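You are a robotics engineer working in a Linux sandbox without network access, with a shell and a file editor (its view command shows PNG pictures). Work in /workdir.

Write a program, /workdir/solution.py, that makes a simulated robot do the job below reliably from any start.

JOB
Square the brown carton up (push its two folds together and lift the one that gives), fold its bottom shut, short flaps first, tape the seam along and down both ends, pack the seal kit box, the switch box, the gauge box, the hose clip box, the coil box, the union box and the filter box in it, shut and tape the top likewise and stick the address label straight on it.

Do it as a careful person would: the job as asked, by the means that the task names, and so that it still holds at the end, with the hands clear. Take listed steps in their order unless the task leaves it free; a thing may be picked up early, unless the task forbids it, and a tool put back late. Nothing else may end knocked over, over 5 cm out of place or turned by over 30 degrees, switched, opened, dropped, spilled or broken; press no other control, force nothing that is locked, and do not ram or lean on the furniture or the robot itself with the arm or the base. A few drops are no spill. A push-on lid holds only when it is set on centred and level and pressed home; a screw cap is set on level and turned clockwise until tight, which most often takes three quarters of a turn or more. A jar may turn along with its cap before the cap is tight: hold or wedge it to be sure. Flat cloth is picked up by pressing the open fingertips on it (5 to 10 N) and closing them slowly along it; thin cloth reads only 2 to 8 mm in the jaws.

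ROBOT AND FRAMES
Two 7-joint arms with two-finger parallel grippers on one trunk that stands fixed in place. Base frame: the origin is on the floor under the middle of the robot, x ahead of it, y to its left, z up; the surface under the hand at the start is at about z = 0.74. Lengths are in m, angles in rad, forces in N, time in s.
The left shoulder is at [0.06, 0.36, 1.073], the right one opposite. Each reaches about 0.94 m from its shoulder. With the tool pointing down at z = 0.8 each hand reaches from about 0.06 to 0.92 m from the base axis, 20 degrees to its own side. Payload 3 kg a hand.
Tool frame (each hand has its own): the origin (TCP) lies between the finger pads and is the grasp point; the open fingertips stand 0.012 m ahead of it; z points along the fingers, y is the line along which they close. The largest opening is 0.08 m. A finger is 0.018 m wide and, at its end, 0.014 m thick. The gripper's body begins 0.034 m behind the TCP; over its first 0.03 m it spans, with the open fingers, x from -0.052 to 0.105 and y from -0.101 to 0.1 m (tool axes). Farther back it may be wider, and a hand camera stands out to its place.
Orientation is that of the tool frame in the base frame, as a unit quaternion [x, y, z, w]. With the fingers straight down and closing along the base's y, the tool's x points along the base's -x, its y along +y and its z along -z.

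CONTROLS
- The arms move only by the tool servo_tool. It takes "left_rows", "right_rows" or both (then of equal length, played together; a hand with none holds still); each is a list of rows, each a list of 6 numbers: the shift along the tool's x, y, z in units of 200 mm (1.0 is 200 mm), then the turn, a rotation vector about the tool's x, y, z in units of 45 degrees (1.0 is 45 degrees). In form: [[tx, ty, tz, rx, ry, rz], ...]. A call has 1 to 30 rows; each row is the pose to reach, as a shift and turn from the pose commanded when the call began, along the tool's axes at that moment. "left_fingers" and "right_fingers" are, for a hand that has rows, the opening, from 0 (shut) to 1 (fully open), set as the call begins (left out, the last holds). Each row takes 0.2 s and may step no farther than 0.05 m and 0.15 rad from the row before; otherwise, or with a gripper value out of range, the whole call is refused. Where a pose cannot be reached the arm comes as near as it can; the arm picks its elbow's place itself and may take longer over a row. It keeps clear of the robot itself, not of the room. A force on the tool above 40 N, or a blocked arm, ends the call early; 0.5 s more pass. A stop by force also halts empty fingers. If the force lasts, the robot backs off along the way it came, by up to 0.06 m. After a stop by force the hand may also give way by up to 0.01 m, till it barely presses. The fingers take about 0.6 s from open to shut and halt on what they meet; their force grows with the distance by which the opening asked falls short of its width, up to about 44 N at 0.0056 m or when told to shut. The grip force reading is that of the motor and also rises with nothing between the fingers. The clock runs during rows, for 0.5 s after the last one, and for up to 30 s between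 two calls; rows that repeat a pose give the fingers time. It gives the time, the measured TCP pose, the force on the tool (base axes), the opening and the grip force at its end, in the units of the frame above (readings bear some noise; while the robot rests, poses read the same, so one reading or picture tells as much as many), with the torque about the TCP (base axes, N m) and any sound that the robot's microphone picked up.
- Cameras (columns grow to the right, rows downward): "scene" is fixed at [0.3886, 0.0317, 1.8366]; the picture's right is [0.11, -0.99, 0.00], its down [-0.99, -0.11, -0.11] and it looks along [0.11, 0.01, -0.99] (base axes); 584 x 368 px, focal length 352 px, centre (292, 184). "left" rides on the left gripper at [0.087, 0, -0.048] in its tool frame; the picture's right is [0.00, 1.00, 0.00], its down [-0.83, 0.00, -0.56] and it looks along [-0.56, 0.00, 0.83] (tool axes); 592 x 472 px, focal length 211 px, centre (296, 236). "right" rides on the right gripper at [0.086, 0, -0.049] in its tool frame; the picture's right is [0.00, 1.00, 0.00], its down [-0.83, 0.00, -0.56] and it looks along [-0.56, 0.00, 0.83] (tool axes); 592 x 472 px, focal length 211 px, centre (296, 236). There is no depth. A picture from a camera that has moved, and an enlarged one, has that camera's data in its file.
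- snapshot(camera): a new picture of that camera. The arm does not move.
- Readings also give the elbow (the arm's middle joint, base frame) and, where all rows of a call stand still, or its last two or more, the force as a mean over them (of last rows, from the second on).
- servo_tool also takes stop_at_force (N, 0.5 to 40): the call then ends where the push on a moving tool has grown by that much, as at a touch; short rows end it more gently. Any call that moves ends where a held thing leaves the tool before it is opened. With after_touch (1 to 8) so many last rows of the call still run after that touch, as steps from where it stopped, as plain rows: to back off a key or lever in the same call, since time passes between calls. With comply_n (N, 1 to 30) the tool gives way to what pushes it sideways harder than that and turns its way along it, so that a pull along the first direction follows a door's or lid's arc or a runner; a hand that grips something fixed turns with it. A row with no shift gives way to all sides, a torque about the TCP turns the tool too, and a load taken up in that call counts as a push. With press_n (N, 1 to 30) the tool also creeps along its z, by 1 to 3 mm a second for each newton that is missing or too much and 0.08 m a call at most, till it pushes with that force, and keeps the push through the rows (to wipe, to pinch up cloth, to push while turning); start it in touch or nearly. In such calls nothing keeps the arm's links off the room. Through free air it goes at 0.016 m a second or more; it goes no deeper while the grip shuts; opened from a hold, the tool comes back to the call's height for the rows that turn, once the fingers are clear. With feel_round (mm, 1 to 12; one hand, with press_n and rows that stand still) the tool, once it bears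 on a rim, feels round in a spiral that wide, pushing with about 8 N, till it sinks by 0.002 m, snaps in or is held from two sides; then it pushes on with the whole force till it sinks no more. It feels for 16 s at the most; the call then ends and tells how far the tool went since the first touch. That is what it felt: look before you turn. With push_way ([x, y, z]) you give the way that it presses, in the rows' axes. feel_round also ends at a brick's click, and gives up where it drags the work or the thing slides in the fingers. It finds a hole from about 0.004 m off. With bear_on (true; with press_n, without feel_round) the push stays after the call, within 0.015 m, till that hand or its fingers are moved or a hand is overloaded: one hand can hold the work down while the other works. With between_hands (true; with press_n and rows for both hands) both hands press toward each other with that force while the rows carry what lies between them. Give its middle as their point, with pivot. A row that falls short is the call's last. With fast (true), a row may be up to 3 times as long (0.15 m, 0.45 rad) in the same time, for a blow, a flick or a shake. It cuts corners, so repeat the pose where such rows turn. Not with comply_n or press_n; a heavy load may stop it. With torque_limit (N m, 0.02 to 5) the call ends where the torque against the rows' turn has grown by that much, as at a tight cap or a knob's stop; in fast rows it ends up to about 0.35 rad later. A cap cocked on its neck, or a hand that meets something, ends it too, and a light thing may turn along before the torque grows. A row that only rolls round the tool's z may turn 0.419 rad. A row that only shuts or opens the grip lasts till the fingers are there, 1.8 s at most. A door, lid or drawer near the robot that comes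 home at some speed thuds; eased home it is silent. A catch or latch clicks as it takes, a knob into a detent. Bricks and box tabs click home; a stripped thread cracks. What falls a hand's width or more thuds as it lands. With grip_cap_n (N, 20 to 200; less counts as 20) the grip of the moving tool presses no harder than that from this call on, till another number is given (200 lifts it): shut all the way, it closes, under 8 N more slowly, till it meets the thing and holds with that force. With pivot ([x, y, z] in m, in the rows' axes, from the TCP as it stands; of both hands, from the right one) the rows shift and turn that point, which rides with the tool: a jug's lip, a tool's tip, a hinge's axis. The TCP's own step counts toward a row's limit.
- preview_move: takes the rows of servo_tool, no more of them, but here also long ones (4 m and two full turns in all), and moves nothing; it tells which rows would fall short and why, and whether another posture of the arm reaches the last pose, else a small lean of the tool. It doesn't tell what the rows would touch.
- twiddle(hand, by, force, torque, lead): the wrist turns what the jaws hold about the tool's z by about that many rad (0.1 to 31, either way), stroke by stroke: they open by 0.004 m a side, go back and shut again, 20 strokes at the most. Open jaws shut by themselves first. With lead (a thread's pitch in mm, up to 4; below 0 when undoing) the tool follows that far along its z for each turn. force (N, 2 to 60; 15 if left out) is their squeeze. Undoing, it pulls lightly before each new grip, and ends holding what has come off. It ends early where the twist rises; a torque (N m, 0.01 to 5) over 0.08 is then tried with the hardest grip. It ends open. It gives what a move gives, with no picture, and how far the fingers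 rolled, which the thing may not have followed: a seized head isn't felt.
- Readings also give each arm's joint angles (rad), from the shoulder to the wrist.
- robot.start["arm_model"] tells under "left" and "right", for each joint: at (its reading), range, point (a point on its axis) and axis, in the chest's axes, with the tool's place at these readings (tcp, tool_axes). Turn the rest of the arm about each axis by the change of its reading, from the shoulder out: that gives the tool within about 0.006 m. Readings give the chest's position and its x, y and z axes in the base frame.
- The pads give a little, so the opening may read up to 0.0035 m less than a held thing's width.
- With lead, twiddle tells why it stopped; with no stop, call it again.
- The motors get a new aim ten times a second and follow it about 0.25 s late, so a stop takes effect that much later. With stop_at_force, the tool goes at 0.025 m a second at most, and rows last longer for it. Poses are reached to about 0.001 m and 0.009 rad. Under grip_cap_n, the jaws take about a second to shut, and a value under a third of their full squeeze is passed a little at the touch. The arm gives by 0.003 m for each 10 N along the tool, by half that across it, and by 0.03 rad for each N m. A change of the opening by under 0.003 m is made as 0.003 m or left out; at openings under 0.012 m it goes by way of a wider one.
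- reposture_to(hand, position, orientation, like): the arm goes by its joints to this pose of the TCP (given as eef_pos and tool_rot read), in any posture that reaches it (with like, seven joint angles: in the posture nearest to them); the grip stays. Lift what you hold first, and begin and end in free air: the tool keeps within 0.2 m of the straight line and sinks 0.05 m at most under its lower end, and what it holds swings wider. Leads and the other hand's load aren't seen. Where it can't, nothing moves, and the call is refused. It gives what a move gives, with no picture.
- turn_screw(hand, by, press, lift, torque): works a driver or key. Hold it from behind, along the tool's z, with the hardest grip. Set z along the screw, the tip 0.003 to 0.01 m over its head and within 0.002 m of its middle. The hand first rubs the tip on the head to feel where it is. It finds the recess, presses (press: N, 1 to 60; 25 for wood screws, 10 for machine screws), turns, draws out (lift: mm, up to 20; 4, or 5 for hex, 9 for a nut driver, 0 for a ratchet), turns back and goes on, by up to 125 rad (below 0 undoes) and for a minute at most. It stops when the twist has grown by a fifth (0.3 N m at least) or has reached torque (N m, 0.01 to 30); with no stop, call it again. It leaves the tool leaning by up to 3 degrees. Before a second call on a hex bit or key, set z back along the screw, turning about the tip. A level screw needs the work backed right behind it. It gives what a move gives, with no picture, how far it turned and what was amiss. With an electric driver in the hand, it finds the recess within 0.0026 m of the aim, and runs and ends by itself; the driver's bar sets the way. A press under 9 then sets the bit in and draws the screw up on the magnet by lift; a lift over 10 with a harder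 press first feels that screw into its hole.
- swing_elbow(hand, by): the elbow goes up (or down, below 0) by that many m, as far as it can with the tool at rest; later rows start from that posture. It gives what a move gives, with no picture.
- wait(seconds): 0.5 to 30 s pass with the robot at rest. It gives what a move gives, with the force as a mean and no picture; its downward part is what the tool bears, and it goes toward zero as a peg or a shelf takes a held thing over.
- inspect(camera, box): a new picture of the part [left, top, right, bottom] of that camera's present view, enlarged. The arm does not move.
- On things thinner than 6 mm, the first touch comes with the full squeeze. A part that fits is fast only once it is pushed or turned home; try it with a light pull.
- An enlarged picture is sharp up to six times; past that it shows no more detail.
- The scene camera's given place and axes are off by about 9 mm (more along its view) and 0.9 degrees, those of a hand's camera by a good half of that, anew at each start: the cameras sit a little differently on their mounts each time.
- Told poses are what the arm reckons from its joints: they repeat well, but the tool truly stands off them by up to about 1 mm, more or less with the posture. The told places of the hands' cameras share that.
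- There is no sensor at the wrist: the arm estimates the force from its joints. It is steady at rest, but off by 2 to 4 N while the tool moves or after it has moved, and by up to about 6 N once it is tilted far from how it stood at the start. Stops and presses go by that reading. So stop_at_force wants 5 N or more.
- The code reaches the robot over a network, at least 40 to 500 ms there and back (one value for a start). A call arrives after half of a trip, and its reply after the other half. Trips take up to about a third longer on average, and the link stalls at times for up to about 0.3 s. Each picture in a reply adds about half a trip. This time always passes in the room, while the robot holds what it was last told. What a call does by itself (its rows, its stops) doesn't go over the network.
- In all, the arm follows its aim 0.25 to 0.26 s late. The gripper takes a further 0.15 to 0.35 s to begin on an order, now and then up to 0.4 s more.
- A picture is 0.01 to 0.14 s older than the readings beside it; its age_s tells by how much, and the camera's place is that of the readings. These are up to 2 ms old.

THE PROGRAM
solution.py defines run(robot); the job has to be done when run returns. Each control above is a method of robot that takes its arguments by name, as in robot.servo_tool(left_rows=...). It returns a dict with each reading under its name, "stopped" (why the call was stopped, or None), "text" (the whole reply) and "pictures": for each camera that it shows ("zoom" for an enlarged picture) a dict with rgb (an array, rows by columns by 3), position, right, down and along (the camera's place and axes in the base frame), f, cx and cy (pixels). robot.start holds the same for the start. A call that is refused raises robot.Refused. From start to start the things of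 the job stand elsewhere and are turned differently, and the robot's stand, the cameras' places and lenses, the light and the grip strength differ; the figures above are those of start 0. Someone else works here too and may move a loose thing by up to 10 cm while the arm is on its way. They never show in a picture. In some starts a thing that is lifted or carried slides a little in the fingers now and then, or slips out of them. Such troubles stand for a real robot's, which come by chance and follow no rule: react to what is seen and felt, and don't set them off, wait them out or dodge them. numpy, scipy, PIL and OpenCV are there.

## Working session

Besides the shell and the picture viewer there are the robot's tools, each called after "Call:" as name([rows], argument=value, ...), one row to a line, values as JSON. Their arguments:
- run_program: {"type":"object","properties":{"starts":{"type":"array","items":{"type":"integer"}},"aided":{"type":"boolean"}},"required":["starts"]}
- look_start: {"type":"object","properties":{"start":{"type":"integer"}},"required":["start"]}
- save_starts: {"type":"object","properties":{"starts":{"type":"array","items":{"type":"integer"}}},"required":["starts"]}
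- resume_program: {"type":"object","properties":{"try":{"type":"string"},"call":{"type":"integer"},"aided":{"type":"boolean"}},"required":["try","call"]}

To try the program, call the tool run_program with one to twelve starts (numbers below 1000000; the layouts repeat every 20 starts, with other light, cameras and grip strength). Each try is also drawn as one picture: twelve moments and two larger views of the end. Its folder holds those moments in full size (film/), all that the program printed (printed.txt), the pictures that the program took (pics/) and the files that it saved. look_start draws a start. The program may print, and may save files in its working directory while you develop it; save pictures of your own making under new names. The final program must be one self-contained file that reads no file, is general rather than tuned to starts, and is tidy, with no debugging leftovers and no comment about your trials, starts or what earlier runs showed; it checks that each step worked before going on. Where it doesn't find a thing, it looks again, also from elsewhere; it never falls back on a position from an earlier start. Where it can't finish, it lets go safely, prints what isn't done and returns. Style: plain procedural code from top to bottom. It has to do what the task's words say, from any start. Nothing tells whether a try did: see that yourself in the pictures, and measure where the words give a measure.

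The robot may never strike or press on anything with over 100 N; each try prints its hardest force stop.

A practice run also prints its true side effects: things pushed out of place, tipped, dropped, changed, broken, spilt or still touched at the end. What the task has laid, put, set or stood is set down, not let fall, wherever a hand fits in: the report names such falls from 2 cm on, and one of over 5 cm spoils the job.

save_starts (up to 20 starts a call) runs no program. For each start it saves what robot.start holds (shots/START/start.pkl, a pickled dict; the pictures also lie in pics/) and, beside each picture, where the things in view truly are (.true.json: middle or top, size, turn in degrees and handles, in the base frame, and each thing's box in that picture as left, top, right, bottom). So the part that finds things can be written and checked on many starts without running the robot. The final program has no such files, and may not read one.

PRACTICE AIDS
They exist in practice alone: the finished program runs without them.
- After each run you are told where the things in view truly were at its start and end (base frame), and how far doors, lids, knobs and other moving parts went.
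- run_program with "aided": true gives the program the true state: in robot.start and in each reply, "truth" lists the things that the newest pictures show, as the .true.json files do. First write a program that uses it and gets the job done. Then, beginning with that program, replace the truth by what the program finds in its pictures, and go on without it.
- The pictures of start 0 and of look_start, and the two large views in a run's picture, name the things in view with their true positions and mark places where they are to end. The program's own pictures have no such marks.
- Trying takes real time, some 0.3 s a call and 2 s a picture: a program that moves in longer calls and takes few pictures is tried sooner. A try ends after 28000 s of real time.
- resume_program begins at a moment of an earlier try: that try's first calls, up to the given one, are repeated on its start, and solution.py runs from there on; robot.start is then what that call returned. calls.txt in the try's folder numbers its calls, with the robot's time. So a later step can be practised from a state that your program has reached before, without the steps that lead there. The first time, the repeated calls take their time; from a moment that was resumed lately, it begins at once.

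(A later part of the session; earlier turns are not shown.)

```bash
cd /workdir && cat src/d2_see.py
```

```text
# ---------------------------------------------------------------- where to look from

def place_of(pose):
    return [pose[0, 3], pose[1, 3], yaw_of(pose)]


def overview(hand):
    """A picture from high over the hand's half of the table."""
    visit(hand, shift(0.36, 0.29 * HANDS[hand] - 0.05, TABLE + 0.45) @ turn(Y, -10) @ down(0, 0, 0))
    return look(hand)


def views_round(hand, point, yaws, height):
    """Pictures of a point on the table, one by one, from those of several sides that the arm gets to."""
    for yaw in yaws:
        pose = ground(*point, yaw) @ down(0.086 - 0.5 * height, 0, TABLE + height)
        if plan_posture(hand, [pose])[0] > 0.05:
            with suppress(Failed):
                travel(hand, pose)
                yield look(hand)


def seek(name, finder, *sources):
    """Look for a thing in one picture after another till it is found."""
    for view in chain(*sources):
        pose = finder([view])
        if pose is not None:
            return pose
    raise Failed(f"the {name} is nowhere to be seen")


# ---------------------------------------------------------------- the table and the cameras

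def calibrate():
    """Find how the cameras really sit on the hands, from pictures of the flat carton from several sides."""
    def mount(values):
        return shift(*values[:3]) @ turn(X, values[3]) @ turn(Y, values[4]) @ turn(Z, values[5])

    def flat(values, view=None):
        return carton_shape("lying", [*values[:3], FLAT_RACK, 0, 0, 0, 0])

    def as_seen(values, view):
        error = mount(values[3:9] if view["hand"] == "left" else values[9:])
        return carry(np.linalg.inv(error @ view["back"]) @ view["back"], flat(values))

    starts = [[x, y, yaw] for x in (0.4, 0.5, 0.6, 0.7) for y in (-0.2, -0.1, 0, 0.1) for yaw in (-25, 0, 25)]
    views = [overview(hand) for hand in HANDS]
    place = search(flat, starts, (0.03, 0.03, 8), views, "card")
    middle = carry(ground(*place), [0, -0.085, 0])[:2]
    for hand, yaws in (("left", (-20, -75, -130)), ("right", (-15, 40, 90))):
        views += views_round(hand, middle, yaws, 0.3)
        views.append(overview(hand))
    values, _ = refine(as_seen, place.tolist() + [0] * 12, [0.02, 0.02, 5] + 2 * ([0.005] * 3 + [0.5] * 3),
                       views, "card", (10, 5, 2, 2))
    if min(edge_share([view], as_seen(values, view), "card") for view in views) < 0.5:
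        raise Failed("the pictures of the flat carton do not agree")
    state["mounts"] = {"left": mount(values[3:9]), "right": mount(values[9:])}
    state.update(lie="lying", carton=ground(*values[:3]), rack=FLAT_RACK, flaps=np.zeros(4))


def see_table(views):
    """Find the table's front edge and left side, and the foot of the leaflet at its back."""
    xs, ys = np.arange(0.2, 1.05, 0.004), np.arange(-0.5, 0.8, 0.004)
    points = np.stack(np.meshgrid(xs, ys, [TABLE], indexing="ij"), axis=-1)[:, :, 0]
    top, white = (sum(sample(likeness(view, colours), project(view, points)) for view in views) > 0
                  for colours in ("dark card", "white"))
    state["edge"] = xs[np.argmax(top[:, ys < 0.35].mean(axis=1) > 0.7)]
    front = (xs > state["edge"]) & (xs < state["edge"] + 0.35)
    state["side"] = ys[::-1][np.argmax(top[front].mean(axis=0)[::-1] > 0.6)]
    state["leaflet"] = xs[np.argmax((white[:, ys < 0.35].sum(axis=1) > 60) & (xs > state["edge"] + 0.3))]


# ---------------------------------------------------------------- the loose things

def find(model, groups, views, colours, least=0.55):
    """The best fit of a thing that lies on a level, from several groups of starts; None if none is good."""
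    fits = [refine(model, search(model, starts, (0.008, 0.008, 8), views, colours), (0.005, 0.005, 6), views, colours)
            for starts in groups]
    values, share = max(fits, key=lambda fit: fit[1], default=(None, 0))
    return ground(*values) if share > least else None


def at_blobs(views, colours, height, depth, yaws):
    places = []
    for place in [place for view in views for place in blobs(view, colours, height, depth)]:
        if all(np.linalg.norm(place - other) > 0.02 for other in places):
            places.append(place)
    return [[[*place, yaw] for yaw in yaws] for place in places]


def find_box(name, views, near=None):
    size, colour = BOXES[name]["size"], BOXES[name]["colour"]
    groups = [[place_of(near)]] if near is not None else at_blobs(
        views, colour, TABLE + size[2] / 2, state["leaflet"] - 0.015, range(0, 180, 20))
    return find(lambda values, view: box_shape(size, values), groups, views, colour)


def find_gun(views, near=None):
    groups = [[place_of(near)]] if near is not None else at_blobs(
        views, "blue", TABLE + 0.03, state["leaflet"], range(0, 360, 15))
    return find(gun_shape, groups, views, "blue tape")


def find_label(views, height, near=None):
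    groups = [[place_of(near)]] if near is not None else at_blobs(
        views, "white", height, state["leaflet"] + 0.2, range(-90, 90, 15))
    label = find(lambda values, view: label_shape(values, height), groups, views, "white", 0.75)
    return None if label is None else ground(*label[:2, 3], wrap(yaw_of(label), 180))


def still_there(name, old, new):
    if new is None or apart(old, new)[0] > 0.02 or apart(old, new)[1] > 0.25:
        raise Failed(f"the {name} is no longer where it was seen")
    return new


def box_field():
    return state["leaflet"] - 0.18, state["side"] - 0.33


def see_box(name):
    state["boxes"][name] = seek(
        name, lambda views: find_box(name, views), map(overview, ["left"]),
        views_round("left", box_field(), (-90, -30, -150, 30), 0.36), map(overview, HANDS),
        views_round("right", (state["edge"] + 0.25, -0.35), (0, 70), 0.36), map(overview, ["right"]))


def confirm_box(name):
    old = state["boxes"][name]
    state["boxes"][name] = still_there(name, old, find_box(name, [look("left")], old))
    return state["boxes"][name]


def see_gun():
    field = state["edge"] + 0.2, state["gun"][1, 3] if "gun" in state else -0.45
    state["gun"] = seek("tape gun", find_gun, map(look, ["right"]), views_round("right", field, (0, 50, -50), 0.36),
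                        map(overview, ["right"]))


def confirm_gun():
    state["gun"] = still_there("tape gun", state["gun"], find_gun([look("right")], state["gun"]))


def handle_tilt():
    """The angle of the held gun's handle about the line on which the jaws close, from how wide it looks."""
    def handle(values, view):
        held = pose_of("right") @ shift(0, values[0], 0) @ turn(Z, values[1]) @ turn(Y, values[2])
        return [cuboid(held, (0.02, -0.011, -0.012), (0.09, 0.011, 0))]

    return search(handle, [[0, 0, tilt] for tilt in range(-20, 21, 4)], (0.002, 2, 2), [look("right")], "blue")[2]


def see_gun_tilt():
    state["gun tilt"] = handle_tilt() - state["gun level"]
    if abs(state["gun tilt"]) > 15:
        raise Failed("the tape gun has slid too far in the fingers")


def see_label():
    field = state["leaflet"] - 0.04, state["feeder"][1, 3] if "feeder" in state else -0.33
    state["label"] = state["feeder"] = seek("label", lambda views: find_label(views, FEEDER_TOP), map(look, ["right"]),
                                            views_round("right", field, (0, 40, -40), 0.33))


def confirm_label():
    state["label"] = still_there("label", state["label"], find_label([look("right")], FEEDER_TOP, state["label"]))


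def see_label_on_carton():
    """Whether the label lies flat on the carton's top, straight and within its edges."""
    label = find_label([look(hand) for hand in HANDS], TOP_RIM + CARD, state["carton"] @ shift(0, -0.044, 0))
    if label is None:
        return False
    state["label"], offset = label, np.linalg.inv(state["carton"]) @ label
    return abs(wrap(yaw_of(offset), 180)) < 8 and abs(offset[0, 3]) < 0.06 and abs(offset[1, 3]) < 0.054


# ---------------------------------------------------------------- the carton

def fit_carton(lie, places, views):
    """The carton's values in one lie that fit the pictures best, and the share of its outline that matches."""
    def model(values, view):
        return carton_shape(lie, values)

    racks = (FLAT_RACK, 45, 90, 130) if lie == "lying" else (90,)
    folds = [(0, 0, 0, 0)]
    if lie in ("bottom up", "upright"):
        folds += [(62, 62, 0, 0), (88, 88, 52, 52), (90, 90, 90, 90)]
    free = np.full(4, len(folds) > 1)
    found = [search(model, [[*place, rack, *fold] for place in places], [0.02, 0.02, 6] + [0] * 5, views, "card")
             for rack in racks for fold in folds]
    values = search(model, found, [0.005, 0.005, 2, 8 * (lie == "lying"), *(24 * free)], views, "card")
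    return refine(model, values, [0.005, 0.005, 2, 2, *(1 + 5 * free)], views, "card", (5, 3, 2))


def see_carton(guesses):
    """Look at the carton with both hands clear, first for the guessed lies and poses, then for any."""
    park()
    views = [look(hand) for hand in HANDS]
    fits = [(*fit_carton(lie, [place_of(pose)], views), lie) for lie, pose in guesses.items()]
    if max(share for _, share, _ in fits) < 0.65:
        views += [overview(hand) for hand in HANDS]
        places = [state["carton"][:2, 3] + (x, y) for x in (-0.07, 0, 0.07) for y in (-0.07, 0, 0.07)]
        fits = [(*fit_carton(lie, [(*place, yaw_of(pose) + yaw) for place in places], views), lie)
                for lie, pose in guesses.items() for yaw in (0, 35, -35, 70, -70)]
        park()
    values, share, lie = max(fits, key=lambda fit: fit[1])
    if share < 0.5:
        raise Failed("the carton cannot be made out")
    state.update(lie=lie, carton=ground(*values[:3]), rack=values[3], flaps=np.minimum(values[4:], 90))
    return lie


def follow_carton(views):
    """Where these pictures put the carton, taken in the shape in which it was last seen."""
    def model(values, view):
        return carton_shape(state["lie"], [*values, state["rack"], *state["flaps"]])

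    old = place_of(state["carton"])
    new, share = refine(model, search(model, [old], (0.02, 0.02, 6), views, "card"), (0.004, 0.004, 2), views, "card")
    old, old_share = refine(model, old, (0.002, 0.002, 1), views, "card")
    return ground(*(new if share > old_share + 0.1 else old))


def confirm_carton(*hands):
    distance, angle = apart(state["carton"], follow_carton([look(hand) for hand in hands]))
    if distance > 0.008 or angle > 0.08:
        raise Failed("the carton is no longer where it was seen")


def see_inside(name):
    """Whether the box lies in the open carton."""
    lane, colour = BOXES[name]["stow"][0], BOXES[name]["colour"].replace("white", "grey")
    visit("left", state["carton"] @ down(0, lane * CAMERA_OFFSET, TABLE + 0.265, 90 * lane))
    view = look("left")
    state["carton"] = follow_carton([view, look("right")])
    inside = silhouette(view, [cuboid(state["carton"], (-0.115, -0.08, TABLE + 0.005), (0.115, 0.08, TABLE + 0.07))])
    patch = cv2.morphologyEx((likeness(view, colour) > 0) * inside, cv2.MORPH_CLOSE, np.ones((3, 3)))
    return cv2.morphologyEx(patch, cv2.MORPH_OPEN, np.ones((9, 9))).sum() > 250


def see_tape(rim):
    """Whether tape, richer in colour than the card beside it, lies along the seam and down both ends."""
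    carton, top = state["carton"], rim + CARD
    views = [look(hand) for hand in HANDS]
    views += islice(views_round("left", carry(carton, [0.12, 0, 0])[:2], (-115, -100), top - TABLE + 0.17), 1)
    park()
    strips = [(Z, [[x, y, top] for x in np.linspace(-0.105, 0.105, 15)]) for y in (-0.007, 0.007)]
    strips += [(end * X, [[end * (HALF_LONG + CARD), 0, top - z] for z in np.linspace(0.012, 0.032, 6)]) for end in (1, -1)]
    for normal, points in strips:
        richer = np.zeros(len(points))
        for view in views:
            facing = unit(carry(np.linalg.inv(view["back"] @ carton), [0, 0, 0]) - points[0]) @ normal
            left, middle, right = (sample(view["hsv"][..., 1] * view["free"],
                                          project(view, carry(carton, np.add(points, y * Y)))[None])[0] for y in (0.055, 0, -0.055))
            if facing > 0.15:
                richer = np.maximum(richer, middle - np.maximum(np.maximum(left, right), 0.38))
        if (richer > 0.1).mean() < 0.8:
            return False
    return True
```

```bash
cd /workdir && cat dev/build.py dev/log.py dev/o.py dev/inhand.py; cut -c1-200 runs/076_start6/printed.txt | head -120
```

```text
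"""build.py [final] [truth] [from=RUN:STAGE] [upto=N]"""
import sys,base64,glob,os
a=sys.argv[1:]; opt=dict(x.split('=') for x in a if '=' in x)
R=lambda f:open('/workdir/'+f).read()
parts=['src/a_base.py','src/b_const.py','src/c_steps.py']+(['dev/hooks.py'] if 'truth' in a else ['src/d1_fit.py','src/d2_see.py'])+['src/e_job.py']
s=''.join(map(R,parts))
if 'final' not in a:
    res=None
    if 'from' in opt:
        run,st=opt['from'].split(':'); f=glob.glob('/workdir/runs/%s_*/state%s.pkl'%(run,st))[0]
        import pickle; print('resume',os.path.basename(os.path.dirname(f)),'call',pickle.load(open(f,'rb'))['n'])
        res=(int(st),base64.b64encode(open(f,'rb').read()).decode())
    s+='\nRESUME=%r\nUPTO=%s\n'%(res,opt.get('upto',99))+R('dev/log.py')
    if 'extra' in opt: s+=R('dev/'+opt['extra']+'.py')
open('/workdir/solution.py','w').write(s); compile(s,'solution.py','exec')


# ================= DEV logging
import pickle, base64, traceback
DEV = dict(n=0, k=0, T={}, stage='')
np.set_printoptions(precision=3, suppress=True, linewidth=200)
_call = call
def call(control, **a):
    DEV['n'] += 1
    try:
        r = _call(control, **a)
    except Failed:
        DEV['n'] -= 1
        print('      REFUSED', control, a.get('hand'), np.round(a.get('position', [0]), 3))
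        raise
    snd = [v for k, v in r.items() if 'sound' in k and v]
    if r.get('stopped') or snd:
        print('      call %d t=%.0f %s: %s %s' % (DEV['n'], r['t'], control, (r['stopped'] or '')[:100], snd or ''), 'L', r['left_eef_pos'], r['left_ft_force'], 'R', r['right_eef_pos'], r['right_ft_force'])
    if 'fell short' in r['text'] or 'falls short' in r['text']:
        print('      call %d' % DEV['n'], [l for l in r['text'].split('\n') if 'short' in l][:2])
    for h in HANDS:
        f = np.linalg.norm(r.get(h + '_ft_force', 0))
        if f > 27: print('      call %d force %s %.0f at' % (DEV['n'], h, f), r[h + '_eef_pos'])
    if r.get('pictures'):
        for cam, pic in r['pictures'].items():
            d = {k: v for k, v in pic.items() if k != 'rgb'}
            src = a.get('camera')
            d.update(png=cv2.imencode('.png', pic['rgb'][..., ::-1])[1], truth=r.get('truth'), cam=src, zoom=cam == 'zoom', tag=DEV.get('tag'), stage=DEV['stage'], k=DEV['k'],
                     hands={h: pose_of(h) for h in HANDS}, gaps={h: opening(h) for h in HANDS}, t=state['reply']['t'], n=DEV['n'])
            pickle.dump(d, open('v%03d_%s_%s.pkl' % (DEV['n'], DEV.get('tag'), src), 'wb'))
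        DEV['T'].update({t['name']: t for t in r.get('truth') or []})
    return r

def _tagged(name, after=None):
    f = globals()[name]
    def g(*a, **k):
        old = DEV.get('tag'); DEV['tag'] = name.replace('_', '')
        try:
            r = f(*a, **k)
            if after: after(r, *a)
            return r
        finally: DEV['tag'] = old
    globals()[name] = g
def _truth(name):
    return next((t for t in state['reply'].get('truth') or [] if t['name'] == name), None)
def _err(pose, name, period=90):
    t = DEV['T'].get(name)
    if t is None: return ''
    c = t['handles'][0] if 'gun' in name else t['centre']
    return 'err %s %.1f' % (np.round(1000 * (pose[:2, 3] - c[:2]), 1), wrap(yaw_of(pose) - t['yaw'], period))
def _carton_note(r, *a):
    print('    carton', r, np.array(place_of(state['carton'])), 'rack %.1f' % state['rack'], np.round(state['flaps']), 'share %.2f' % DEV['share'], _err(state['carton'], 'brown carton'))
_fit_carton = fit_carton
def fit_carton(lie, places, views):
    r = _fit_carton(lie, places, views); DEV['share'] = max(r[1], DEV['share'] if DEV.get('share_n') == DEV['n'] else 0); DEV['share_n'] = DEV['n']
    if len(places) > 1: print('      wide search', lie, '%.2f' % r[1])
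    return r
_follow = follow_carton
def follow_carton(views):
    r = _follow(views); d = apart(r, state['carton'])
    if d[0] > 0.004 or d[1] > 0.03: print('      follow', DEV['n'], 'moved %.1f mm %.1f deg' % (1000 * d[0], np.degrees(d[1])))
    return r
_tagged('see_carton', _carton_note)
_tagged('confirm_box', lambda r, n: print('    ', n, np.array(place_of(r)), _err(r, n)))
_tagged('confirm_gun', lambda r: print('     gun', np.array(place_of(state['gun'])), _err(state['gun'], 'blue tape gun', 360)))
_tagged('confirm_label', lambda r: print('     label', np.array(place_of(state['label'])), _err(state['label'], 'address label')))
_tagged('see_label_on_carton', lambda r: print('     label on carton', r, np.array(place_of(np.linalg.inv(state['carton']) @ state['label']))))
_tagged('see_gun_tilt', lambda r: abs(state['gun tilt']) > 1.5 and print('     gun tilt %.1f' % state['gun tilt']))
_tagged('see_tape', lambda r, rim: print('     tape', r))
_tagged('see_inside', lambda r, n: r or print('     not inside', n))
_tagged('choose_spot', lambda r: print('    table', state['edge'], state['side'], state['leaflet'], 'spot', state['spot']))
for _n in ('calibrate', 'see_box', 'see_gun', 'see_label', 'confirm_carton'): _tagged(_n)

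_move1 = move
def move(paths, **k):
    try: return _move1(paths, **k)
    except Failed as e:
        if 'short' in str(e): print('      call', DEV['n'], 'ASTRAY', *[(h, pose_of(h)[:3, 3], paths[h][-1][:3, 3], state['reply'][h + '_joint angles']) for h in paths])
        raise

def _wrap_stage(i, name, fn):
    def stage():
        if i < DEV.get('from', 0): return
        if i > DEV.get('upto', 99): raise SystemExit
        DEV['stage'] = i; DEV['tag'] = 'stage'
        print('== stage %d %s: call %d t=%.0f' % (i, name, DEV['n'], state['reply']['t']))
        pickle.dump(dict(n=DEV['n'], state={k: v for k, v in state.items() if k not in ('robot', 'reply')}), open('state%d.pkl' % i, 'wb'))
        fn()
    return name, stage
STAGES[:] = [_wrap_stage(i, *s) for i, s in enumerate(STAGES)]
_begin = begin
def begin(robot):
    if RESUME:
        saved = pickle.loads(base64.b64decode(RESUME[1]))
        state.update(saved['state'], robot=robot, reply=robot.start)
        DEV.update(n=saved['n']); DEV['from'] = RESUME[0]
    else:
        _begin(robot)
    DEV['upto'] = UPTO
_run = run
def run(robot):
    try: _run(robot)
    except SystemExit: pass
    print('== end: call %d t=%.0f' % (DEV['n'], state['reply']['t']))
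"""kinematic dry run of the real sources with stubbed vision"""
import pickle,types,time,sys,json,glob,os
os.chdir('/workdir')
for f in ('a_base','b_const','c_steps','d1_fit','d2_see','e_job'): exec(compile(open('src/%s.py'%f).read(),f,'exec'))
sys.path.insert(0,'/workdir/dev')
from layouts import things as layout_things
np.set_printoptions(precision=2,suppress=True,linewidth=170)
Q={}; LOW={}; GAP={}
def reset():
    begin(types.SimpleNamespace(start=pickle.load(open('/workdir/shots/6/start.pkl','rb'))))
    Q.update({h:np.array(state['reply'][h+'_joint angles']) for h in HANDS}); LOW.clear()
    state['aim']={h:arm_chain(h,Q[h])[0] for h in HANDS}
def pose_of(h): return state['aim'][h] if 'aim' in state else np.eye(4)
def note(h,r,tag):
    if r<LOW.get(h,(9,))[0]: LOW[h]=(round(float(r),2),tag,Q[h].copy())
def move(paths,step=0.045,grip=None,touch=None):
    for h,path in paths.items():
        for k,P in enumerate(path):
            a=state['aim'][h]; d,an=apart(a,P)
            if touch==6: P=blend(a,P,0.3)
            for part in steps(0,1,1+int(max(d/0.06,an/0.25))):
                Q[h],r=solve_arm(h,blend(a,P,part),Q[h],5,0.1); note(h,r,(sys._getframe(2).f_code.co_name,*np.round(P[:3,3],2).tolist()))
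            state['aim'][h]=P
    return touch==6
def travel(h,*path,wrist_over=False):
    r,q=plan_posture(h,path,wrist_over)
    if q is None: print('  NO POSTURE',h,sys._getframe(1).f_code.co_name,path[0][:3,3]); return
    Q[h]=q; state['aim'][h]=path[0]
def call(*a,**k): pass
def opening(h): return GAP.get(h,0.022)
for _n in ('confirm_carton','see_gun','confirm_gun','see_gun_tilt','see_label','confirm_label'): globals()[_n]=lambda *a:None
handle_tilt=lambda:0
def confirm_box(n): return state['boxes'][n]
_bg=best_grasp
def best_grasp(name,box,grasps,blocks):
    g=_bg(name,box,grasps,blocks)
    if g is not None: GAP['left']=grasp_width(name,box,g)
    return g
def rep(tag,least=9):
    if min([v[0] for v in LOW.values()]+[9])<least: print(tag,*['%s %s'%(h[0],v) for h,v in sorted(LOW.items()) if v[0]<least])
    LOW.clear()
def layout(k):
    reset(); T=layout_things(k); c=T['brown carton']; l=T['address label']
    return T
reset()

_move0 = move
def move(paths, **k):
    try: return _move0(paths, **k)
    finally:
        T = {t['name']: t for t in state['reply'].get('truth') or []}
        for h in paths:
            if state['reply'][h + '_grasp_force'] > 15 and opening(h) > 0.01:
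                back = np.linalg.inv(pose_of(h))
                for n, t in T.items():
                    if n.endswith('box') or 'gun' in n:
                        p = carry(back, t['centre'])
                        if np.linalg.norm(p) < (0.14 if 'gun' in n else 0.045):
                            print('        inhand', DEV['n'], n, p, carry(back, t['handles'][0]) if t.get('handles') else '', 'tilt', t['tilt'], 'F', force_on(h))
== stage 0 looking the table over: call 0 t=0
    table 0.36400000000000016 0.592000000000001 0.8240000000000005 spot (0.49900000000000017, -0.14855916395864077)
== stage 1 making room: call 26 t=34
== stage 2 squaring the carton up: call 26 t=34
      call 34 t=53 servo_tool: stopped in row 19 (left hand): the force on the tool passed its limit at 40 N (the readings are from  L [0.5371, 0.0658, 0.7528] [-0.2, 0.8, -2.6] R [0.5367, -0.3332, 0.
While trying to square the carton up: stopped in row 19 (left hand): the force on the tool passed its limit at 40 N (the readings are from after the stop); the commanded pose is now the measured one.
    carton lying [ 0.543 -0.075 -0.956] rack 2.6 [ 0. -1.  1.  1.] share 0.97 err [-16.8 -59.7] -1.0
    carton lying [ 0.5   -0.155 -0.437] rack 89.3 [-0.  0.  0. -2.] share 0.87 err [ 0.3 -1.6] -0.4
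== stage 3 standing it bottom up: call 60 t=130
    carton bottom up [ 0.5   -0.151 89.618] rack 90.4 [-3. -1. -0. -1.] share 0.84 err [87.7 -2.5] -0.4
== stage 4 folding the bottom shut: call 73 t=158
    carton bottom up [ 0.501 -0.153 89.664] rack 89.2 [71. 60. -0.  0.] share 0.94 err [88.3 -3.1] -0.3
    carton bottom up [ 0.548 -0.148 28.382] rack 89.9 [90. 66.  0. -1.] share 0.91 err [ 42.7 -77.7] -0.6
    carton bottom up [ 0.549 -0.151 28.539] rack 88.7 [90. 88. 52. 53.] share 0.87 err [ 41.4 -79.5] -0.5
== stage 5 taping the bottom: call 116 t=267
     gun [ 0.488 -0.481  5.008] err [ 1.3 -3.6] 0.0
      gun 127 roller [ -12. -388. -161.] [55.  0. -1.] 0 F [1. 2. 1.] T [ 0.55  0.08 -0.15] L 11.1 [1.6, 89.6] 0.5
      gun 129 roller [ -12. -388. -138.] [56.  1. -2.] 0 F [ 1.  2. -4.] T [ 0.38  0.39 -0.01] L 12.3 [1.6, 89.6] 0.5
      gun 130 roller [161.  -2.  41.] [55.  0. -4.] 93 F [-2.  1. -4.] T [-0.28 -0.12  0.09] L 10.4 [3.8, 89.5] 0.5
     gun tilt 3.2
      gun 132 roller [148. -11. -54.] [56.  1. -4.] 90 F [-0.  0. -2.] T [-0.05 -0.14 -0.05] L 10.0 [3.8, 89.5] 0.5
     gun tilt 3.5
      gun 134 roller [148. -12. -54.] [56.  1. -3.] 90 F [-0.  1. -2.] T [-0.05 -0.13 -0.03] L 10.0 [3.8, 89.5] 0.5
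      gun 135 roller [130. -14.  -8.] [56.  0. -4.] 90 F [ 5.  1. -6.] T [-0.31  0.1  -1.08] L 10.1 [0.2, 89.2] 0.5
      gun 136 roller [115. -13.  19.] [56.  0. -4.] 90 F [-1.  0. -4.] T [-0.04 -0.13  0.03] L 9.6 [1.6, 89.6] 0.5
      call 137 t=304 servo_tool: stopped in row 7 (right hand): the force on the tool changed by as much as was asked; the commanded   L [0.4796, -0.1908, 0.9415] [-0.2, 0.4, -1.5] R [0.6872, -0.0771,
      gun 137 roller [115. -12.  13.] [55.  1. -3.] 90 F [-0.  1. -0.] T [-0.03 -0.09  0.07] L -1.5 [1.6, 89.6] 0.5
      gun 139 roller [ 23. -11.  13.] [56. -0. -4.] 90 F [2. 1. 7.] T [-0.01 -0.17  0.41] L 10.5 [1.6, 89.6] 0.5
     gun tilt 2.8
      gun 144 roller [-116.   -8.    9.] [55.  0. -4.] 90 F [ 1.  1. -1.] T [ 0.11 -0.04  0.03] L 20.1 [2.0, 88.2] 0.5
      gun 146 roller [-135.   -8.  -17.] [55.  0. -4.] 90 F [-9.  0. -3.] T [ 0.19 -0.36  0.7 ] L 19.9 [3.7, 87.3] 1.5
      gun 147 roller [-135.   -8.  -75.] [55. -0. -4.] 90 F [-9. -1. -1.] T [ 0.2  -0.53  1.  ] L 19.7 [3.7, 87.3] 1.5
      gun 148 roller [-165.   -8.  -72.] [55.  1. -4.] 90 F [-0.  1. -3.] T [ 0.2  -0.12  0.13] L 19.5 [5.1, 87.7] 1.5
      gun 149 roller [-159. -148.  -59.] [55.  0. -3.] 91 F [-1.  2. -4.] T [-0.25 -0.06  0.13] L 19.2 [5.1, 87.7] 1.5
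      gun 150 roller [ -13. -385. -138.] [55.  0. -4.] 4 F [ 1.  1. -3.] T [ 0.39  0.51 -0.06] L 19.9 [5.1, 87.7] 1.5
      gun 151 roller [ -14. -386. -148.] [55.  1. -4.] 4 F [-0.  0. -4.] T [ 0.3   0.47 -0.04] L 19.5 [5.1, 87.7] 1.5
      call 152 t=355 servo_tool: stopped in row 5 (right hand): the force on the tool changed by as much as was asked; the commanded   L [0.5349, -0.0769, 0.9439] [0.1, 1.6, 1.5] R [0.5416, -0.4759, 0
      gun 152 roller [ -13. -385. -159.] [56.  1. -1.] 0 F [1. 0. 2.] T [ 0.17  0.42 -0.06] L 1.5 [5.1, 87.7] 1.5
    carton bottom up [ 0.555 -0.15  29.76 ] rack 88.6 [90. 82. 90. 90.] share 0.93 err [ 42.8 -78.1] -0.2
     tape True
== stage 6 turning the carton over: call 164 t=373
    carton bottom up [ 0.5   -0.15   0.006] rack 88.8 [86. 90. 90. 90.] share 0.82 err [ -0.2 -88.9] 0.0
    carton on end [ 0.5   -0.151 -0.564] rack 91.2 [ 1. -3. -1.  0.] share 0.85 err [  0.1 -88.4] -0.6
    carton upright [  0.501  -0.148 -21.314] rack 91.5 [-1. -0. -0.  3.] share 0.86 err [-29.  -83.4] -0.3
== stage 7 packing the boxes: call 203 t=455
     seal kit box [  0.488   0.381 154.111] err [ 1.6 -0.7] 0.1
     switch box [  0.607   0.163 111.157] err [ 0.9 -0.9] 0.2
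     gauge box [ 0.778  0.326 79.51 ] err [ 1.3 -0.8] -0.5
     hose clip box [ 0.633  0.281 80.574] err [ 1.6 -0.4] -0.4
     coil box [ 0.769  0.029 59.742] err [ 1.5 -0.5] -0.3
     union box [ 0.739  0.111 96.229] err [ 1.1 -0.5] -0.8
     filter box [ 0.44   0.288 -0.126] err [ 1.2 -0.9] -0.1
== stage 8 folding the top shut: call 318 t=669
    carton upright [  0.499  -0.08  -89.571] rack 91.1 [-2. -2. -1. -1.] share 0.93 err [-85.7  -4.7] -0.6
    carton upright [  0.501  -0.081 -89.679] rack 91.0 [90. 90. -0. -1.] share 0.98 err [-85.4  -4.3] -0.7
    carton upright [ 0.546 -0.082 29.099] rack 91.0 [84. 62. -1. -1.] share 0.91 err [-42.9  72.4] 0.1
    carton upright [ 0.546 -0.086 31.787] rack 91.2 [90. 88. 52. 51.] share 0.92 err [-46.7  70.9] -0.2
== stage 9 taping the top: call 370 t=805
     gun [ 0.488 -0.484  5.13 ] err [ 1.1 -3.6] 0.1
      gun 381 roller [ -69. -444.  -80.] [54.  0. -1.] 0 F [1. 2. 3.] T [0.4  0.03 0.01] L 13.0 [2.3, -84.8] 0.2
      gun 383 roller [ -68. -444.  -54.] [53.  0. -1.] 0 F [-1.  3. -3.] T [ 0.4   0.15 -0.11] L 13.2 [2.3, -84.8] 0.2
      gun 384 roller [160.  -1.  39.] [54. -0. -1.] 90 F [-0. -1. -4.] T [-0.06 -0.02  0.02] L 13.5 [2.3, -84.8] 0.2
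      gun 386 roller [147.  -1. -56.] [54.  0. -1.] 90 F [ 0.  0. -3.] T [ 0.03 -0.23 -0.07] L 12.9 [2.3, -84.8] 0.2
      gun 388 roller [147.  -1. -56.] [54.  0. -1.] 90 F [-0.  1. -3.] T [-0.01 -0.24 -0.06] L 13.1 [2.3, -84.8] 0.2
      gun 389 roller [130.  -1. -10.] [54. -0. -1.] 90 F [ 5. -0. -4.] T [-0.1  -0.01 -0.99] L 13.1 [2.3, -84.8] 0.2
      gun 390 roller [114.  -0.  17.] [54.  0. -1.] 90 F [ 0. -2. -5.] T [ 0.02 -0.01 -0.01] L 13.1 [2.3, -84.8] 0.2
      call 391 t=842 servo_tool: stopped in row 4 (right hand): the force on the tool changed by as much as was asked; the commanded   L [0.4791, -0.1291, 0.8572] [0.2, -2.1, 0.8] R [0.6801, -0.0033, 
      gun 391 roller [114.  -0.  14.] [54.  0.  0.] 90 F [ 0. -0.  0.] T [-0.03 -0.06  0.12] L 0.8 [2.3, -84.8] 0.2
      gun 393 roller [24. -0. 14.] [54.  1. -1.] 90 F [ 1.  1. 10.] T [-0.11 -0.15  0.46] L 13.2 [2.3, -84.8] 0.2
      gun 398 roller [-115.    0.   10.] [53. -0. -1.] 90 F [-1.  0.  2.] T [ 0.07 -0.16 -0.29] L 23.2 [2.3, -84.8] 0.2
      gun 400 roller [-138.    1.  -20.] [53.  0. -1.] 90 F [-12.  -1.  -3.] T [ 0.13 -0.23  1.05] L 22.6 [4.6, -85.0] 0.2
      gun 401 roller [-137.    1.  -77.] [54.  1. -1.] 90 F [-8. -0. -4.] T [ 0.03 -0.11  1.08] L 21.7 [4.6, -85.0] 0.2
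      gun 402 roller [-165.    1.  -73.] [53.  1. -1.] 90 F [-1. -1. -4.] T [-0.12 -0.1   0.21] L 22.0 [6.8, -85.2] 0.2
      gun 403 roller [-159. -140.  -61.] [54.  1. -1.] 90 F [-2.  0. -3.] T [-0.3  -0.32  0.11] L 21.7 [6.8, -85.2] 0.2
      gun 404 roller [ -67. -445.  -56.] [53.  1. -1.] 0 F [ 0.  1. -3.] T [ 0.29  0.36 -0.11] L 22.1 [6.8, -85.2] 0.2
      gun 405 roller [ -67. -444.  -67.] [53.  1. -1.] 0 F [ 0.  2. -3.] T [ 0.33  0.24 -0.12] L 21.6 [6.8, -85.2] 0.2
      call 406 t=894 servo_tool: stopped in row 5 (right hand): the force on the tool changed by as much as was asked; the commanded   L [0.5273, -0.0116, 0.8599] [0.0, -0.7, 2.8] R [0.5437, -0.4785, 
      gun 406 roller [ -67. -445.  -78.] [54.  0. -1.] 0 F [-1.  1. -2.] T [ 0.28  0.11 -0.16] L 2.8 [6.8, -85.2] 0.2
    carton upright [ 0.55  -0.085 32.157] rack 91.1 [90. 90. 88. 88.] share 0.90 err [-47.1  70.3] 0.2
     tape True
== stage 10 sticking the label on: call 418 t=911
    carton upright [  0.501  -0.081 -15.004] rack 91.2 [88. 90. 85. 86.] share 0.97 err [21.7 82.9] -0.0
     label [ 0.791 -0.3   -0.146] err [ 0.9 -0.2] -0.1
    carton upright [  0.501  -0.082 -15.094] rack 91.3 [90. 90. 85. 86.] share 0.87 err [21.  82.5] -0.1
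     label on carton True [ 0.005 -0.045 -0.263]
    carton upright [  0.501  -0.082 -15.101] rack 91.1 [90. 90. 85. 85.] share 0.87 err [21.2 82.5] -0.1
     label on carton True [ 0.005 -0.045 -0.357]
The carton is packed, taped and labelled.
== end: call 465 t=1006
```

```bash
cd /workdir && sed -n 26,46p runs/076_start6/calls.txt | cut -c1-330; cat dev/layouts.py; sed -n 1,234p src/d1_fit.py
```

```text
26 35.4 s snapshot
27 39.2 s reposture_to
28 41.8 s reposture_to
29 44.1 s servo_tool
30 44.2 s snapshot
31 44.4 s snapshot
32 47.4 s servo_tool
33 49.2 s servo_tool
34 53.4 s servo_tool
35 55.2 s servo_tool
36 58.3 s servo_tool
37 59.8 s reposture_to
38 61.6 s servo_tool
39 65.5 s servo_tool
40 68.3 s reposture_to
41 68.4 s snapshot
42 68.6 s snapshot
43 72.1 s reposture_to
44 74.1 s reposture_to
45 75.6 s servo_tool
46 75.7 s snapshot
import json,glob,numpy as np,cv2
def things(k):
    T={}
    for f in glob.glob('shots/%d/pics/*.true.json'%k):
        for t in json.load(open(f))['things']: T[t['name']]=t
    return T
if __name__=='__main__':
  tiles=[]
  for k in range(20):
    T=things(k); im=np.full((300,440,3),255,np.uint8)
    P=lambda x,y:(int((0.6-y)*330),int((1.05-x)*330))
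    def rect(c,s,yaw,col,fill=False):
        a=np.radians(yaw);u=np.array([np.cos(a),np.sin(a)]);v=np.array([-u[1],u[0]])
        pts=np.array([P(*(np.array(c[:2])+i*u*s[0]/2+j*v*s[1]/2)) for i,j in[(1,1),(1,-1),(-1,-1),(-1,1)]])
        cv2.fillPoly(im,[pts],col) if fill else cv2.polylines(im,[pts],True,col,1)
    for x in np.arange(0.2,1.05,0.1): cv2.line(im,P(x,0.6),P(x,-0.75),(225,225,225) if abs(x-.5)>.01 else (150,150,150))
    for y in np.arange(-0.7,0.61,0.1): cv2.line(im,P(0.1,y),P(1.05,y),(225,225,225) if abs(y)>.01 else (150,150,150))
    c=T.get('brown carton')
    if c:
        a=np.radians(c['yaw']);u=np.array([np.cos(a),np.sin(a)])
        rect(np.array(c['centre'][:2])+0.085*u,[0.41,0.27],c['yaw'],(60,120,180))
    for n,t in T.items():
        if n.endswith('box'): rect(t['centre'],t['size'],t['yaw'],(0,140,0),True)
        if n in('address label','label feeder'): rect(t['centre'],t['size'],t['yaw'],(0,0,0))
        if 'gun' in n: rect(t['centre'],t['size'],t['yaw'],(200,0,0))
    cv2.putText(im,str(k),(5,20),0,0.7,(0,0,255),2); tiles.append(im)
    print(k,c and (c['centre'][:2],c['yaw']),[(n[:5],T[n]['centre'][:2],T[n]['yaw']) for n in ('address label','blue tape gun') if n in T],sum(n.endswith('box') for n in T),[n for n in T if not n.endswith('box') and 'carton' not in n and n not in('address label','blue tape gun','label feeder')])
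  cv2.imwrite('/tmp/m.png',np.vstack([np.hstack(tiles[i:i+4]) for i in range(0,20,4)]))


# ---------------------------------------------------------------- pictures

# Hue, its spread and the least saturation, once the table's grey has been made neutral.
COLOURS = {"card": (30, 6, 0.27), "tape": (29, 7, 0.57), "orange": (21, 6, 0.55), "purple": (267, 22, 0.2),
           "red": (0, 12, 0.4), "blue": (220, 16, 0.38), "green": (125, 35, 0.22), "yellow": (49, 9, 0.5)}


def project(view, points):
    local = carry(view["back"], points)
    return view["f"] * local[..., :2] / np.maximum(local[..., 2:], 0.02) + view["centre"]


def on_level(view, pixel, height):
    """The point at a given height that a pixel shows."""
    camera = np.linalg.inv(view["back"])
    ray = camera[:3, :3] @ np.r_[(pixel - view["centre"]) / view["f"], 1]
    return camera[:3, 3] + ray * (height - camera[2, 3]) / min(ray[2], -0.01)


def sample(image, pixels):
    """The picture's values at an array of pixels, and 0 outside it."""
    pixels = np.atleast_3d(pixels).astype(np.float32)
    return cv2.remap(image, pixels, None, cv2.INTER_LINEAR, borderValue=0)


def silhouette(view, parts):
    """A mask of what convex parts, each given by its corners, cover in a picture."""
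    mask = np.zeros(view["rgb"].shape[:2], np.uint8)
    for part in parts:
        corners = np.clip(16 * project(view, part), -1e6, 1e6).astype(np.int32)
        cv2.fillConvexPoly(mask, cv2.convexHull(corners), 1, cv2.LINE_8, 4)
    return mask


def table_grey(rgb):
    pixels = rgb[120:280, 100:500].reshape(-1, 3)
    grey = pixels[pixels.min(axis=1) > 0.7 * pixels.max(axis=1)]
    return np.median(grey[grey.sum(axis=1) <= np.percentile(grey.sum(axis=1), 60)], axis=0)


def look(hand):
    """A picture from a hand's camera, with its colours balanced and the hand itself masked out."""
    picture = call("snapshot", camera=hand)["pictures"][hand]
    rgb = cv2.GaussianBlur(picture["rgb"].astype(np.float32), (0, 0), 0.7)
    if hand not in state["greys"]:
        state["greys"][hand] = table_grey(rgb)
    camera = tool(picture["position"], picture["along"], picture["right"]) @ state["mounts"][hand]
    view = {"hand": hand, "back": np.linalg.inv(camera), "f": picture["f"], "maps": {},
            "centre": np.array([picture["cx"], picture["cy"]]) - 0.5, "rgb": rgb / state["greys"][hand]}
    view["hsv"] = cv2.cvtColor(view["rgb"], cv2.COLOR_RGB2HSV)
    fingers = [[[x, side * (opening(hand) / 2 + y), z] for x in (-0.016, 0.017)
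                for y, z in ((-0.006, 0.018), (0.021, 0.018), (-0.004, -0.04), (0.05, -0.04))] for side in (1, -1)]
    view["free"] = 1.0 - silhouette(view, carry(pose_of(hand), fingers)).astype(np.float32)
    view["free"][int(picture["cy"] + 0.6 * picture["f"]):] = 0
    return view


def likeness(view, colours):
    """For each pixel, from 1 (has one of these colours) to -1 (has none); 0 where the hand hides it."""
    if colours not in view["maps"]:
        hue, saturation, value = cv2.split(view["hsv"])
        margins = []
        for colour in colours.split():
            if colour in COLOURS:
                middle, spread, least = COLOURS[colour]
                margins.append(np.minimum(3 - 3 * np.abs(wrap(hue - middle)) / spread, 20 * (saturation - least)))
            else:
                bright = {"white": 4 * (value - 1.5), "dark": 5 * (1.5 - value), "grey": 1}[colour]
                margins.append(np.minimum(20 * (0.2 - saturation), bright))
        view["maps"][colours] = (np.clip(np.max(margins, axis=0), -1, 1) * view["free"]).astype(np.float32)
    return view["maps"][colours]


def blobs(view, colours, height, depth):
    """The middles of the larger patches of a colour, taken to lie at a height over the table's front part."""
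    region = cuboid(np.eye(4), (state["edge"] - 0.03, -0.85, height), (depth, state["side"] + 0.03, height))
    mask = (likeness(view, colours) > 0) * silhouette(view, [region])
    _, _, stats, middles = cv2.connectedComponentsWithStats(cv2.morphologyEx(mask, cv2.MORPH_CLOSE, np.ones((3, 3))))
    found = []
    for index in np.argsort(-stats[:, 4]):
        point = on_level(view, middles[index], height)
        span = stats[index, 2:4].max() * carry(view["back"], point)[2] / view["f"]
        if index and stats[index, 4] > 25 and 0.015 < span < 0.22:
            found.append(point[:2])
    return found[:8]


# ---------------------------------------------------------------- fitting shapes to pictures
# A model turns a list of values, and the view it is wanted for, into convex parts.

def overlap(model, values, views, colours):
    total = 0.0
    for view in views:
        mask = silhouette(view, model(values, view))
        total += cv2.mean(likeness(view, colours), mask)[0] * cv2.countNonZero(mask)
    return total


def search(model, starts, strides, views, colours):
    """From the best of some starting values, step toward those whose outline covers most of the colour."""
    best, values = max(((overlap(model, start, views, colours), np.array(start, float)) for start in starts),
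                       key=lambda pair: pair[0])
    moves = [sign * row for row in np.diag(strides) if row.any() for sign in (1, -1)]
    for scale in (1, 0.5, 0.25, 0.12):
        for _ in range(12):
            before = best
            for step in moves:
                score = overlap(model, values + scale * step, views, colours)
                if score > best:
                    best, values = score, values + scale * step
            if best == before:
                break
    return values


def outline(view, parts):
    """Places along the outline of the parts: weights on their corners, and outward directions in the picture."""
    corners = [project(view, part).astype(np.float32) for part in parts]
    first = np.cumsum([0] + [len(part) for part in parts])
    hulls = [cv2.convexHull(points, returnPoints=False)[:, 0] for points in corners]
    pixels, weights, normals = np.vstack(corners), [], []
    for offset, hull in zip(first, hulls):
        for start, end in zip(offset + hull, offset + np.roll(hull, -1)):
            side = pixels[end] - pixels[start]
            count = int(min(np.linalg.norm(side) / 3, 60))
            row = np.zeros((count, len(pixels)))
            row[:, end] = (np.arange(count) + 0.5) / max(count, 1)
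            row[:, start] = 1 - row[:, end]
            weights.append(row)
            normals += [unit([side[1], -side[0]])] * count if count else []
    weights, normals = np.vstack(weights), np.reshape(normals, (-1, 2))
    places, keep = project(view, weights @ np.vstack(parts)), np.ones(len(weights), bool)
    for points, hull in zip(corners, hulls):
        sides = np.roll(points[hull], -1, axis=0) - points[hull]
        for beyond in (0.2, 3):
            offsets = (places + beyond * normals)[:, None] - points[hull]
            keep &= (sides[:, 0] * offsets[..., 1] - sides[:, 1] * offsets[..., 0] <= 0).any(axis=1)
    return weights[keep], normals[keep]


def match_edges(view, parts, colours, reach):
    """For the places on an outline, the nearest sharp edge where the colour ends; and how many could be seen."""
    weights, normals = outline(view, parts)
    if not len(weights):
        return weights, normals, normals, 0
    offsets = np.arange(-reach - 3, reach + 3.1, 0.5)
    places = project(view, weights @ np.vstack(parts))
    rays = places[:, None] + offsets[:, None] * normals[:, None]
    rgb, like = sample(view["rgb"], rays), sample(likeness(view, colours), rays)
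    slope = np.linalg.norm(rgb[:, 2:] - rgb[:, :-2], axis=2)
    left, here, right = slope[:, 4:-6], slope[:, 5:-5], slope[:, 6:-4]
    fitting = (like[:, :-12] + like[:, 2:-10] > 0.3) & (like[:, 12:] < -0.3) & (here >= left) & (here > right)
    strength = np.where(fitting, here / (1 + (offsets[6:-6] / reach) ** 2), 0)
    rows, best = np.arange(len(weights)), strength.argmax(axis=1)
    left, here, right = left[rows, best], here[rows, best], right[rows, best]
    distance = offsets[6:-6][best] + 0.25 * (right - left) / np.maximum(2 * here - left - right, 1e-6)
    seen = sample(view["free"], rays).min(axis=1) > 0.9
    found = seen & (strength[rows, best] > 0.04)
    return weights[found], normals[found], (places + distance[:, None] * normals)[found], seen.sum()


def edge_misses(view, parts, weights, normals, edges):
    return ((project(view, weights @ np.vstack(parts)) - edges) * normals).sum(axis=1)


def edge_share(views, parts, colours):
    """The share of the outline that lies on an edge of the colour."""
    hits, seen = 0, 0
    for view in views:
        *match, count = match_edges(view, parts, colours, 2)
        hits, seen = hits + (np.abs(edge_misses(view, parts, *match)) < 1.4).sum(), seen + count
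    return hits / max(seen, 20)


def refine(model, values, spreads, views, colours, reaches=(4, 2)):
    """Fit the values to the edges in the pictures; each value is expected within about its spread."""
    def misses(change):
        return np.concatenate([0.5 * change] + [edge_misses(view, model(values + spreads * change, view), *match[:3])
                                                for view, match in zip(views, matches)])

    values, spreads, change = np.array(values, float), np.array(spreads, float), np.zeros(len(values))
    for reach in reaches:
        matches = [match_edges(view, model(values + spreads * change, view), colours, reach) for view in views]
        change = least_squares(misses, change, loss="soft_l1", f_scale=0.4, max_nfev=15).x
    values = values + spreads * change
    return values, edge_share(views, model(values, views[0]), colours)


# ---------------------------------------------------------------- the shapes of the things

def cuboid(pose, low, high):
    return carry(pose, [[x, y, z] for x in (low[0], high[0]) for y in (low[1], high[1]) for z in (low[2], high[2])])


def disc(pose, middle, radius, heights):
    return carry(pose, [[middle[0] + radius * cos(angle), middle[1] + radius * sin(angle), z]
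                        for angle in range(0, 360, 18) for z in heights])


def carton_shape(lie, values):
    """Walls and flaps, from x, y, yaw, the angle between the walls, and the angles of the four upper flaps."""
    x, y, yaw, rack, *flaps = values
    side = 0.085 * np.array([cos(rack), sin(rack), 0])
    body = ground(x, y, yaw) @ {
        "lying": tool([0, -side[0], TABLE + CARD + side[1]], -X, -Y),
        "bottom up": shift(0, 0, BOTTOM_RIM - 0.0505),
        "on end": tool([0, 0, TABLE + HALF_LONG + CARD], -X, Z) @ turn(Z, 90 - rack),
        "upright": shift(0, 0, TOP_RIM - 0.0505)}[lie]
    parts = []
    for index, flap in enumerate(flaps):
        sign, long = 1 - 2 * (index % 2), index > 1
        middle, half, rim = (side, HALF_LONG, 0.0505) if long else (HALF_LONG * X, 0.085, 0.047)
        wall = body @ shift(*(sign * middle)) @ turn(Z, 90 - 90 * sign + (0 if long else rack - 180))
        parts.append(cuboid(wall, (-half, 0, -rim), (half, CARD, rim)))
        for end, angle in ((1, flap), (-1, 0 if lie in ("lying", "bottom up") else 90)):
            hinge = wall @ shift(0, CARD / 2, end * rim) @ turn(X, end * min(angle, 90))
            parts.append(cuboid(hinge, (SLOT - half, -CARD / 2, 0), (half - SLOT, CARD / 2, end * (0.0855 if long else 0.0845))))
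    return parts


def box_shape(size, values, floor=TABLE):
    half = np.array(size) / 2
    return [cuboid(raised(ground(*values), floor + half[2]), -half, half)]


def gun_shape(values, view=None):
    gun = raised(ground(*values), TABLE)
    return [cuboid(gun, (-0.058, -0.011, 0.0143), (0.068, 0.011, 0.0437)), disc(gun, ROLL, ROLL_RADIUS, (0.005, 0.053))]


def label_shape(values, height):
    return box_shape((0.114, 0.076, 0.0002), values, height)
```

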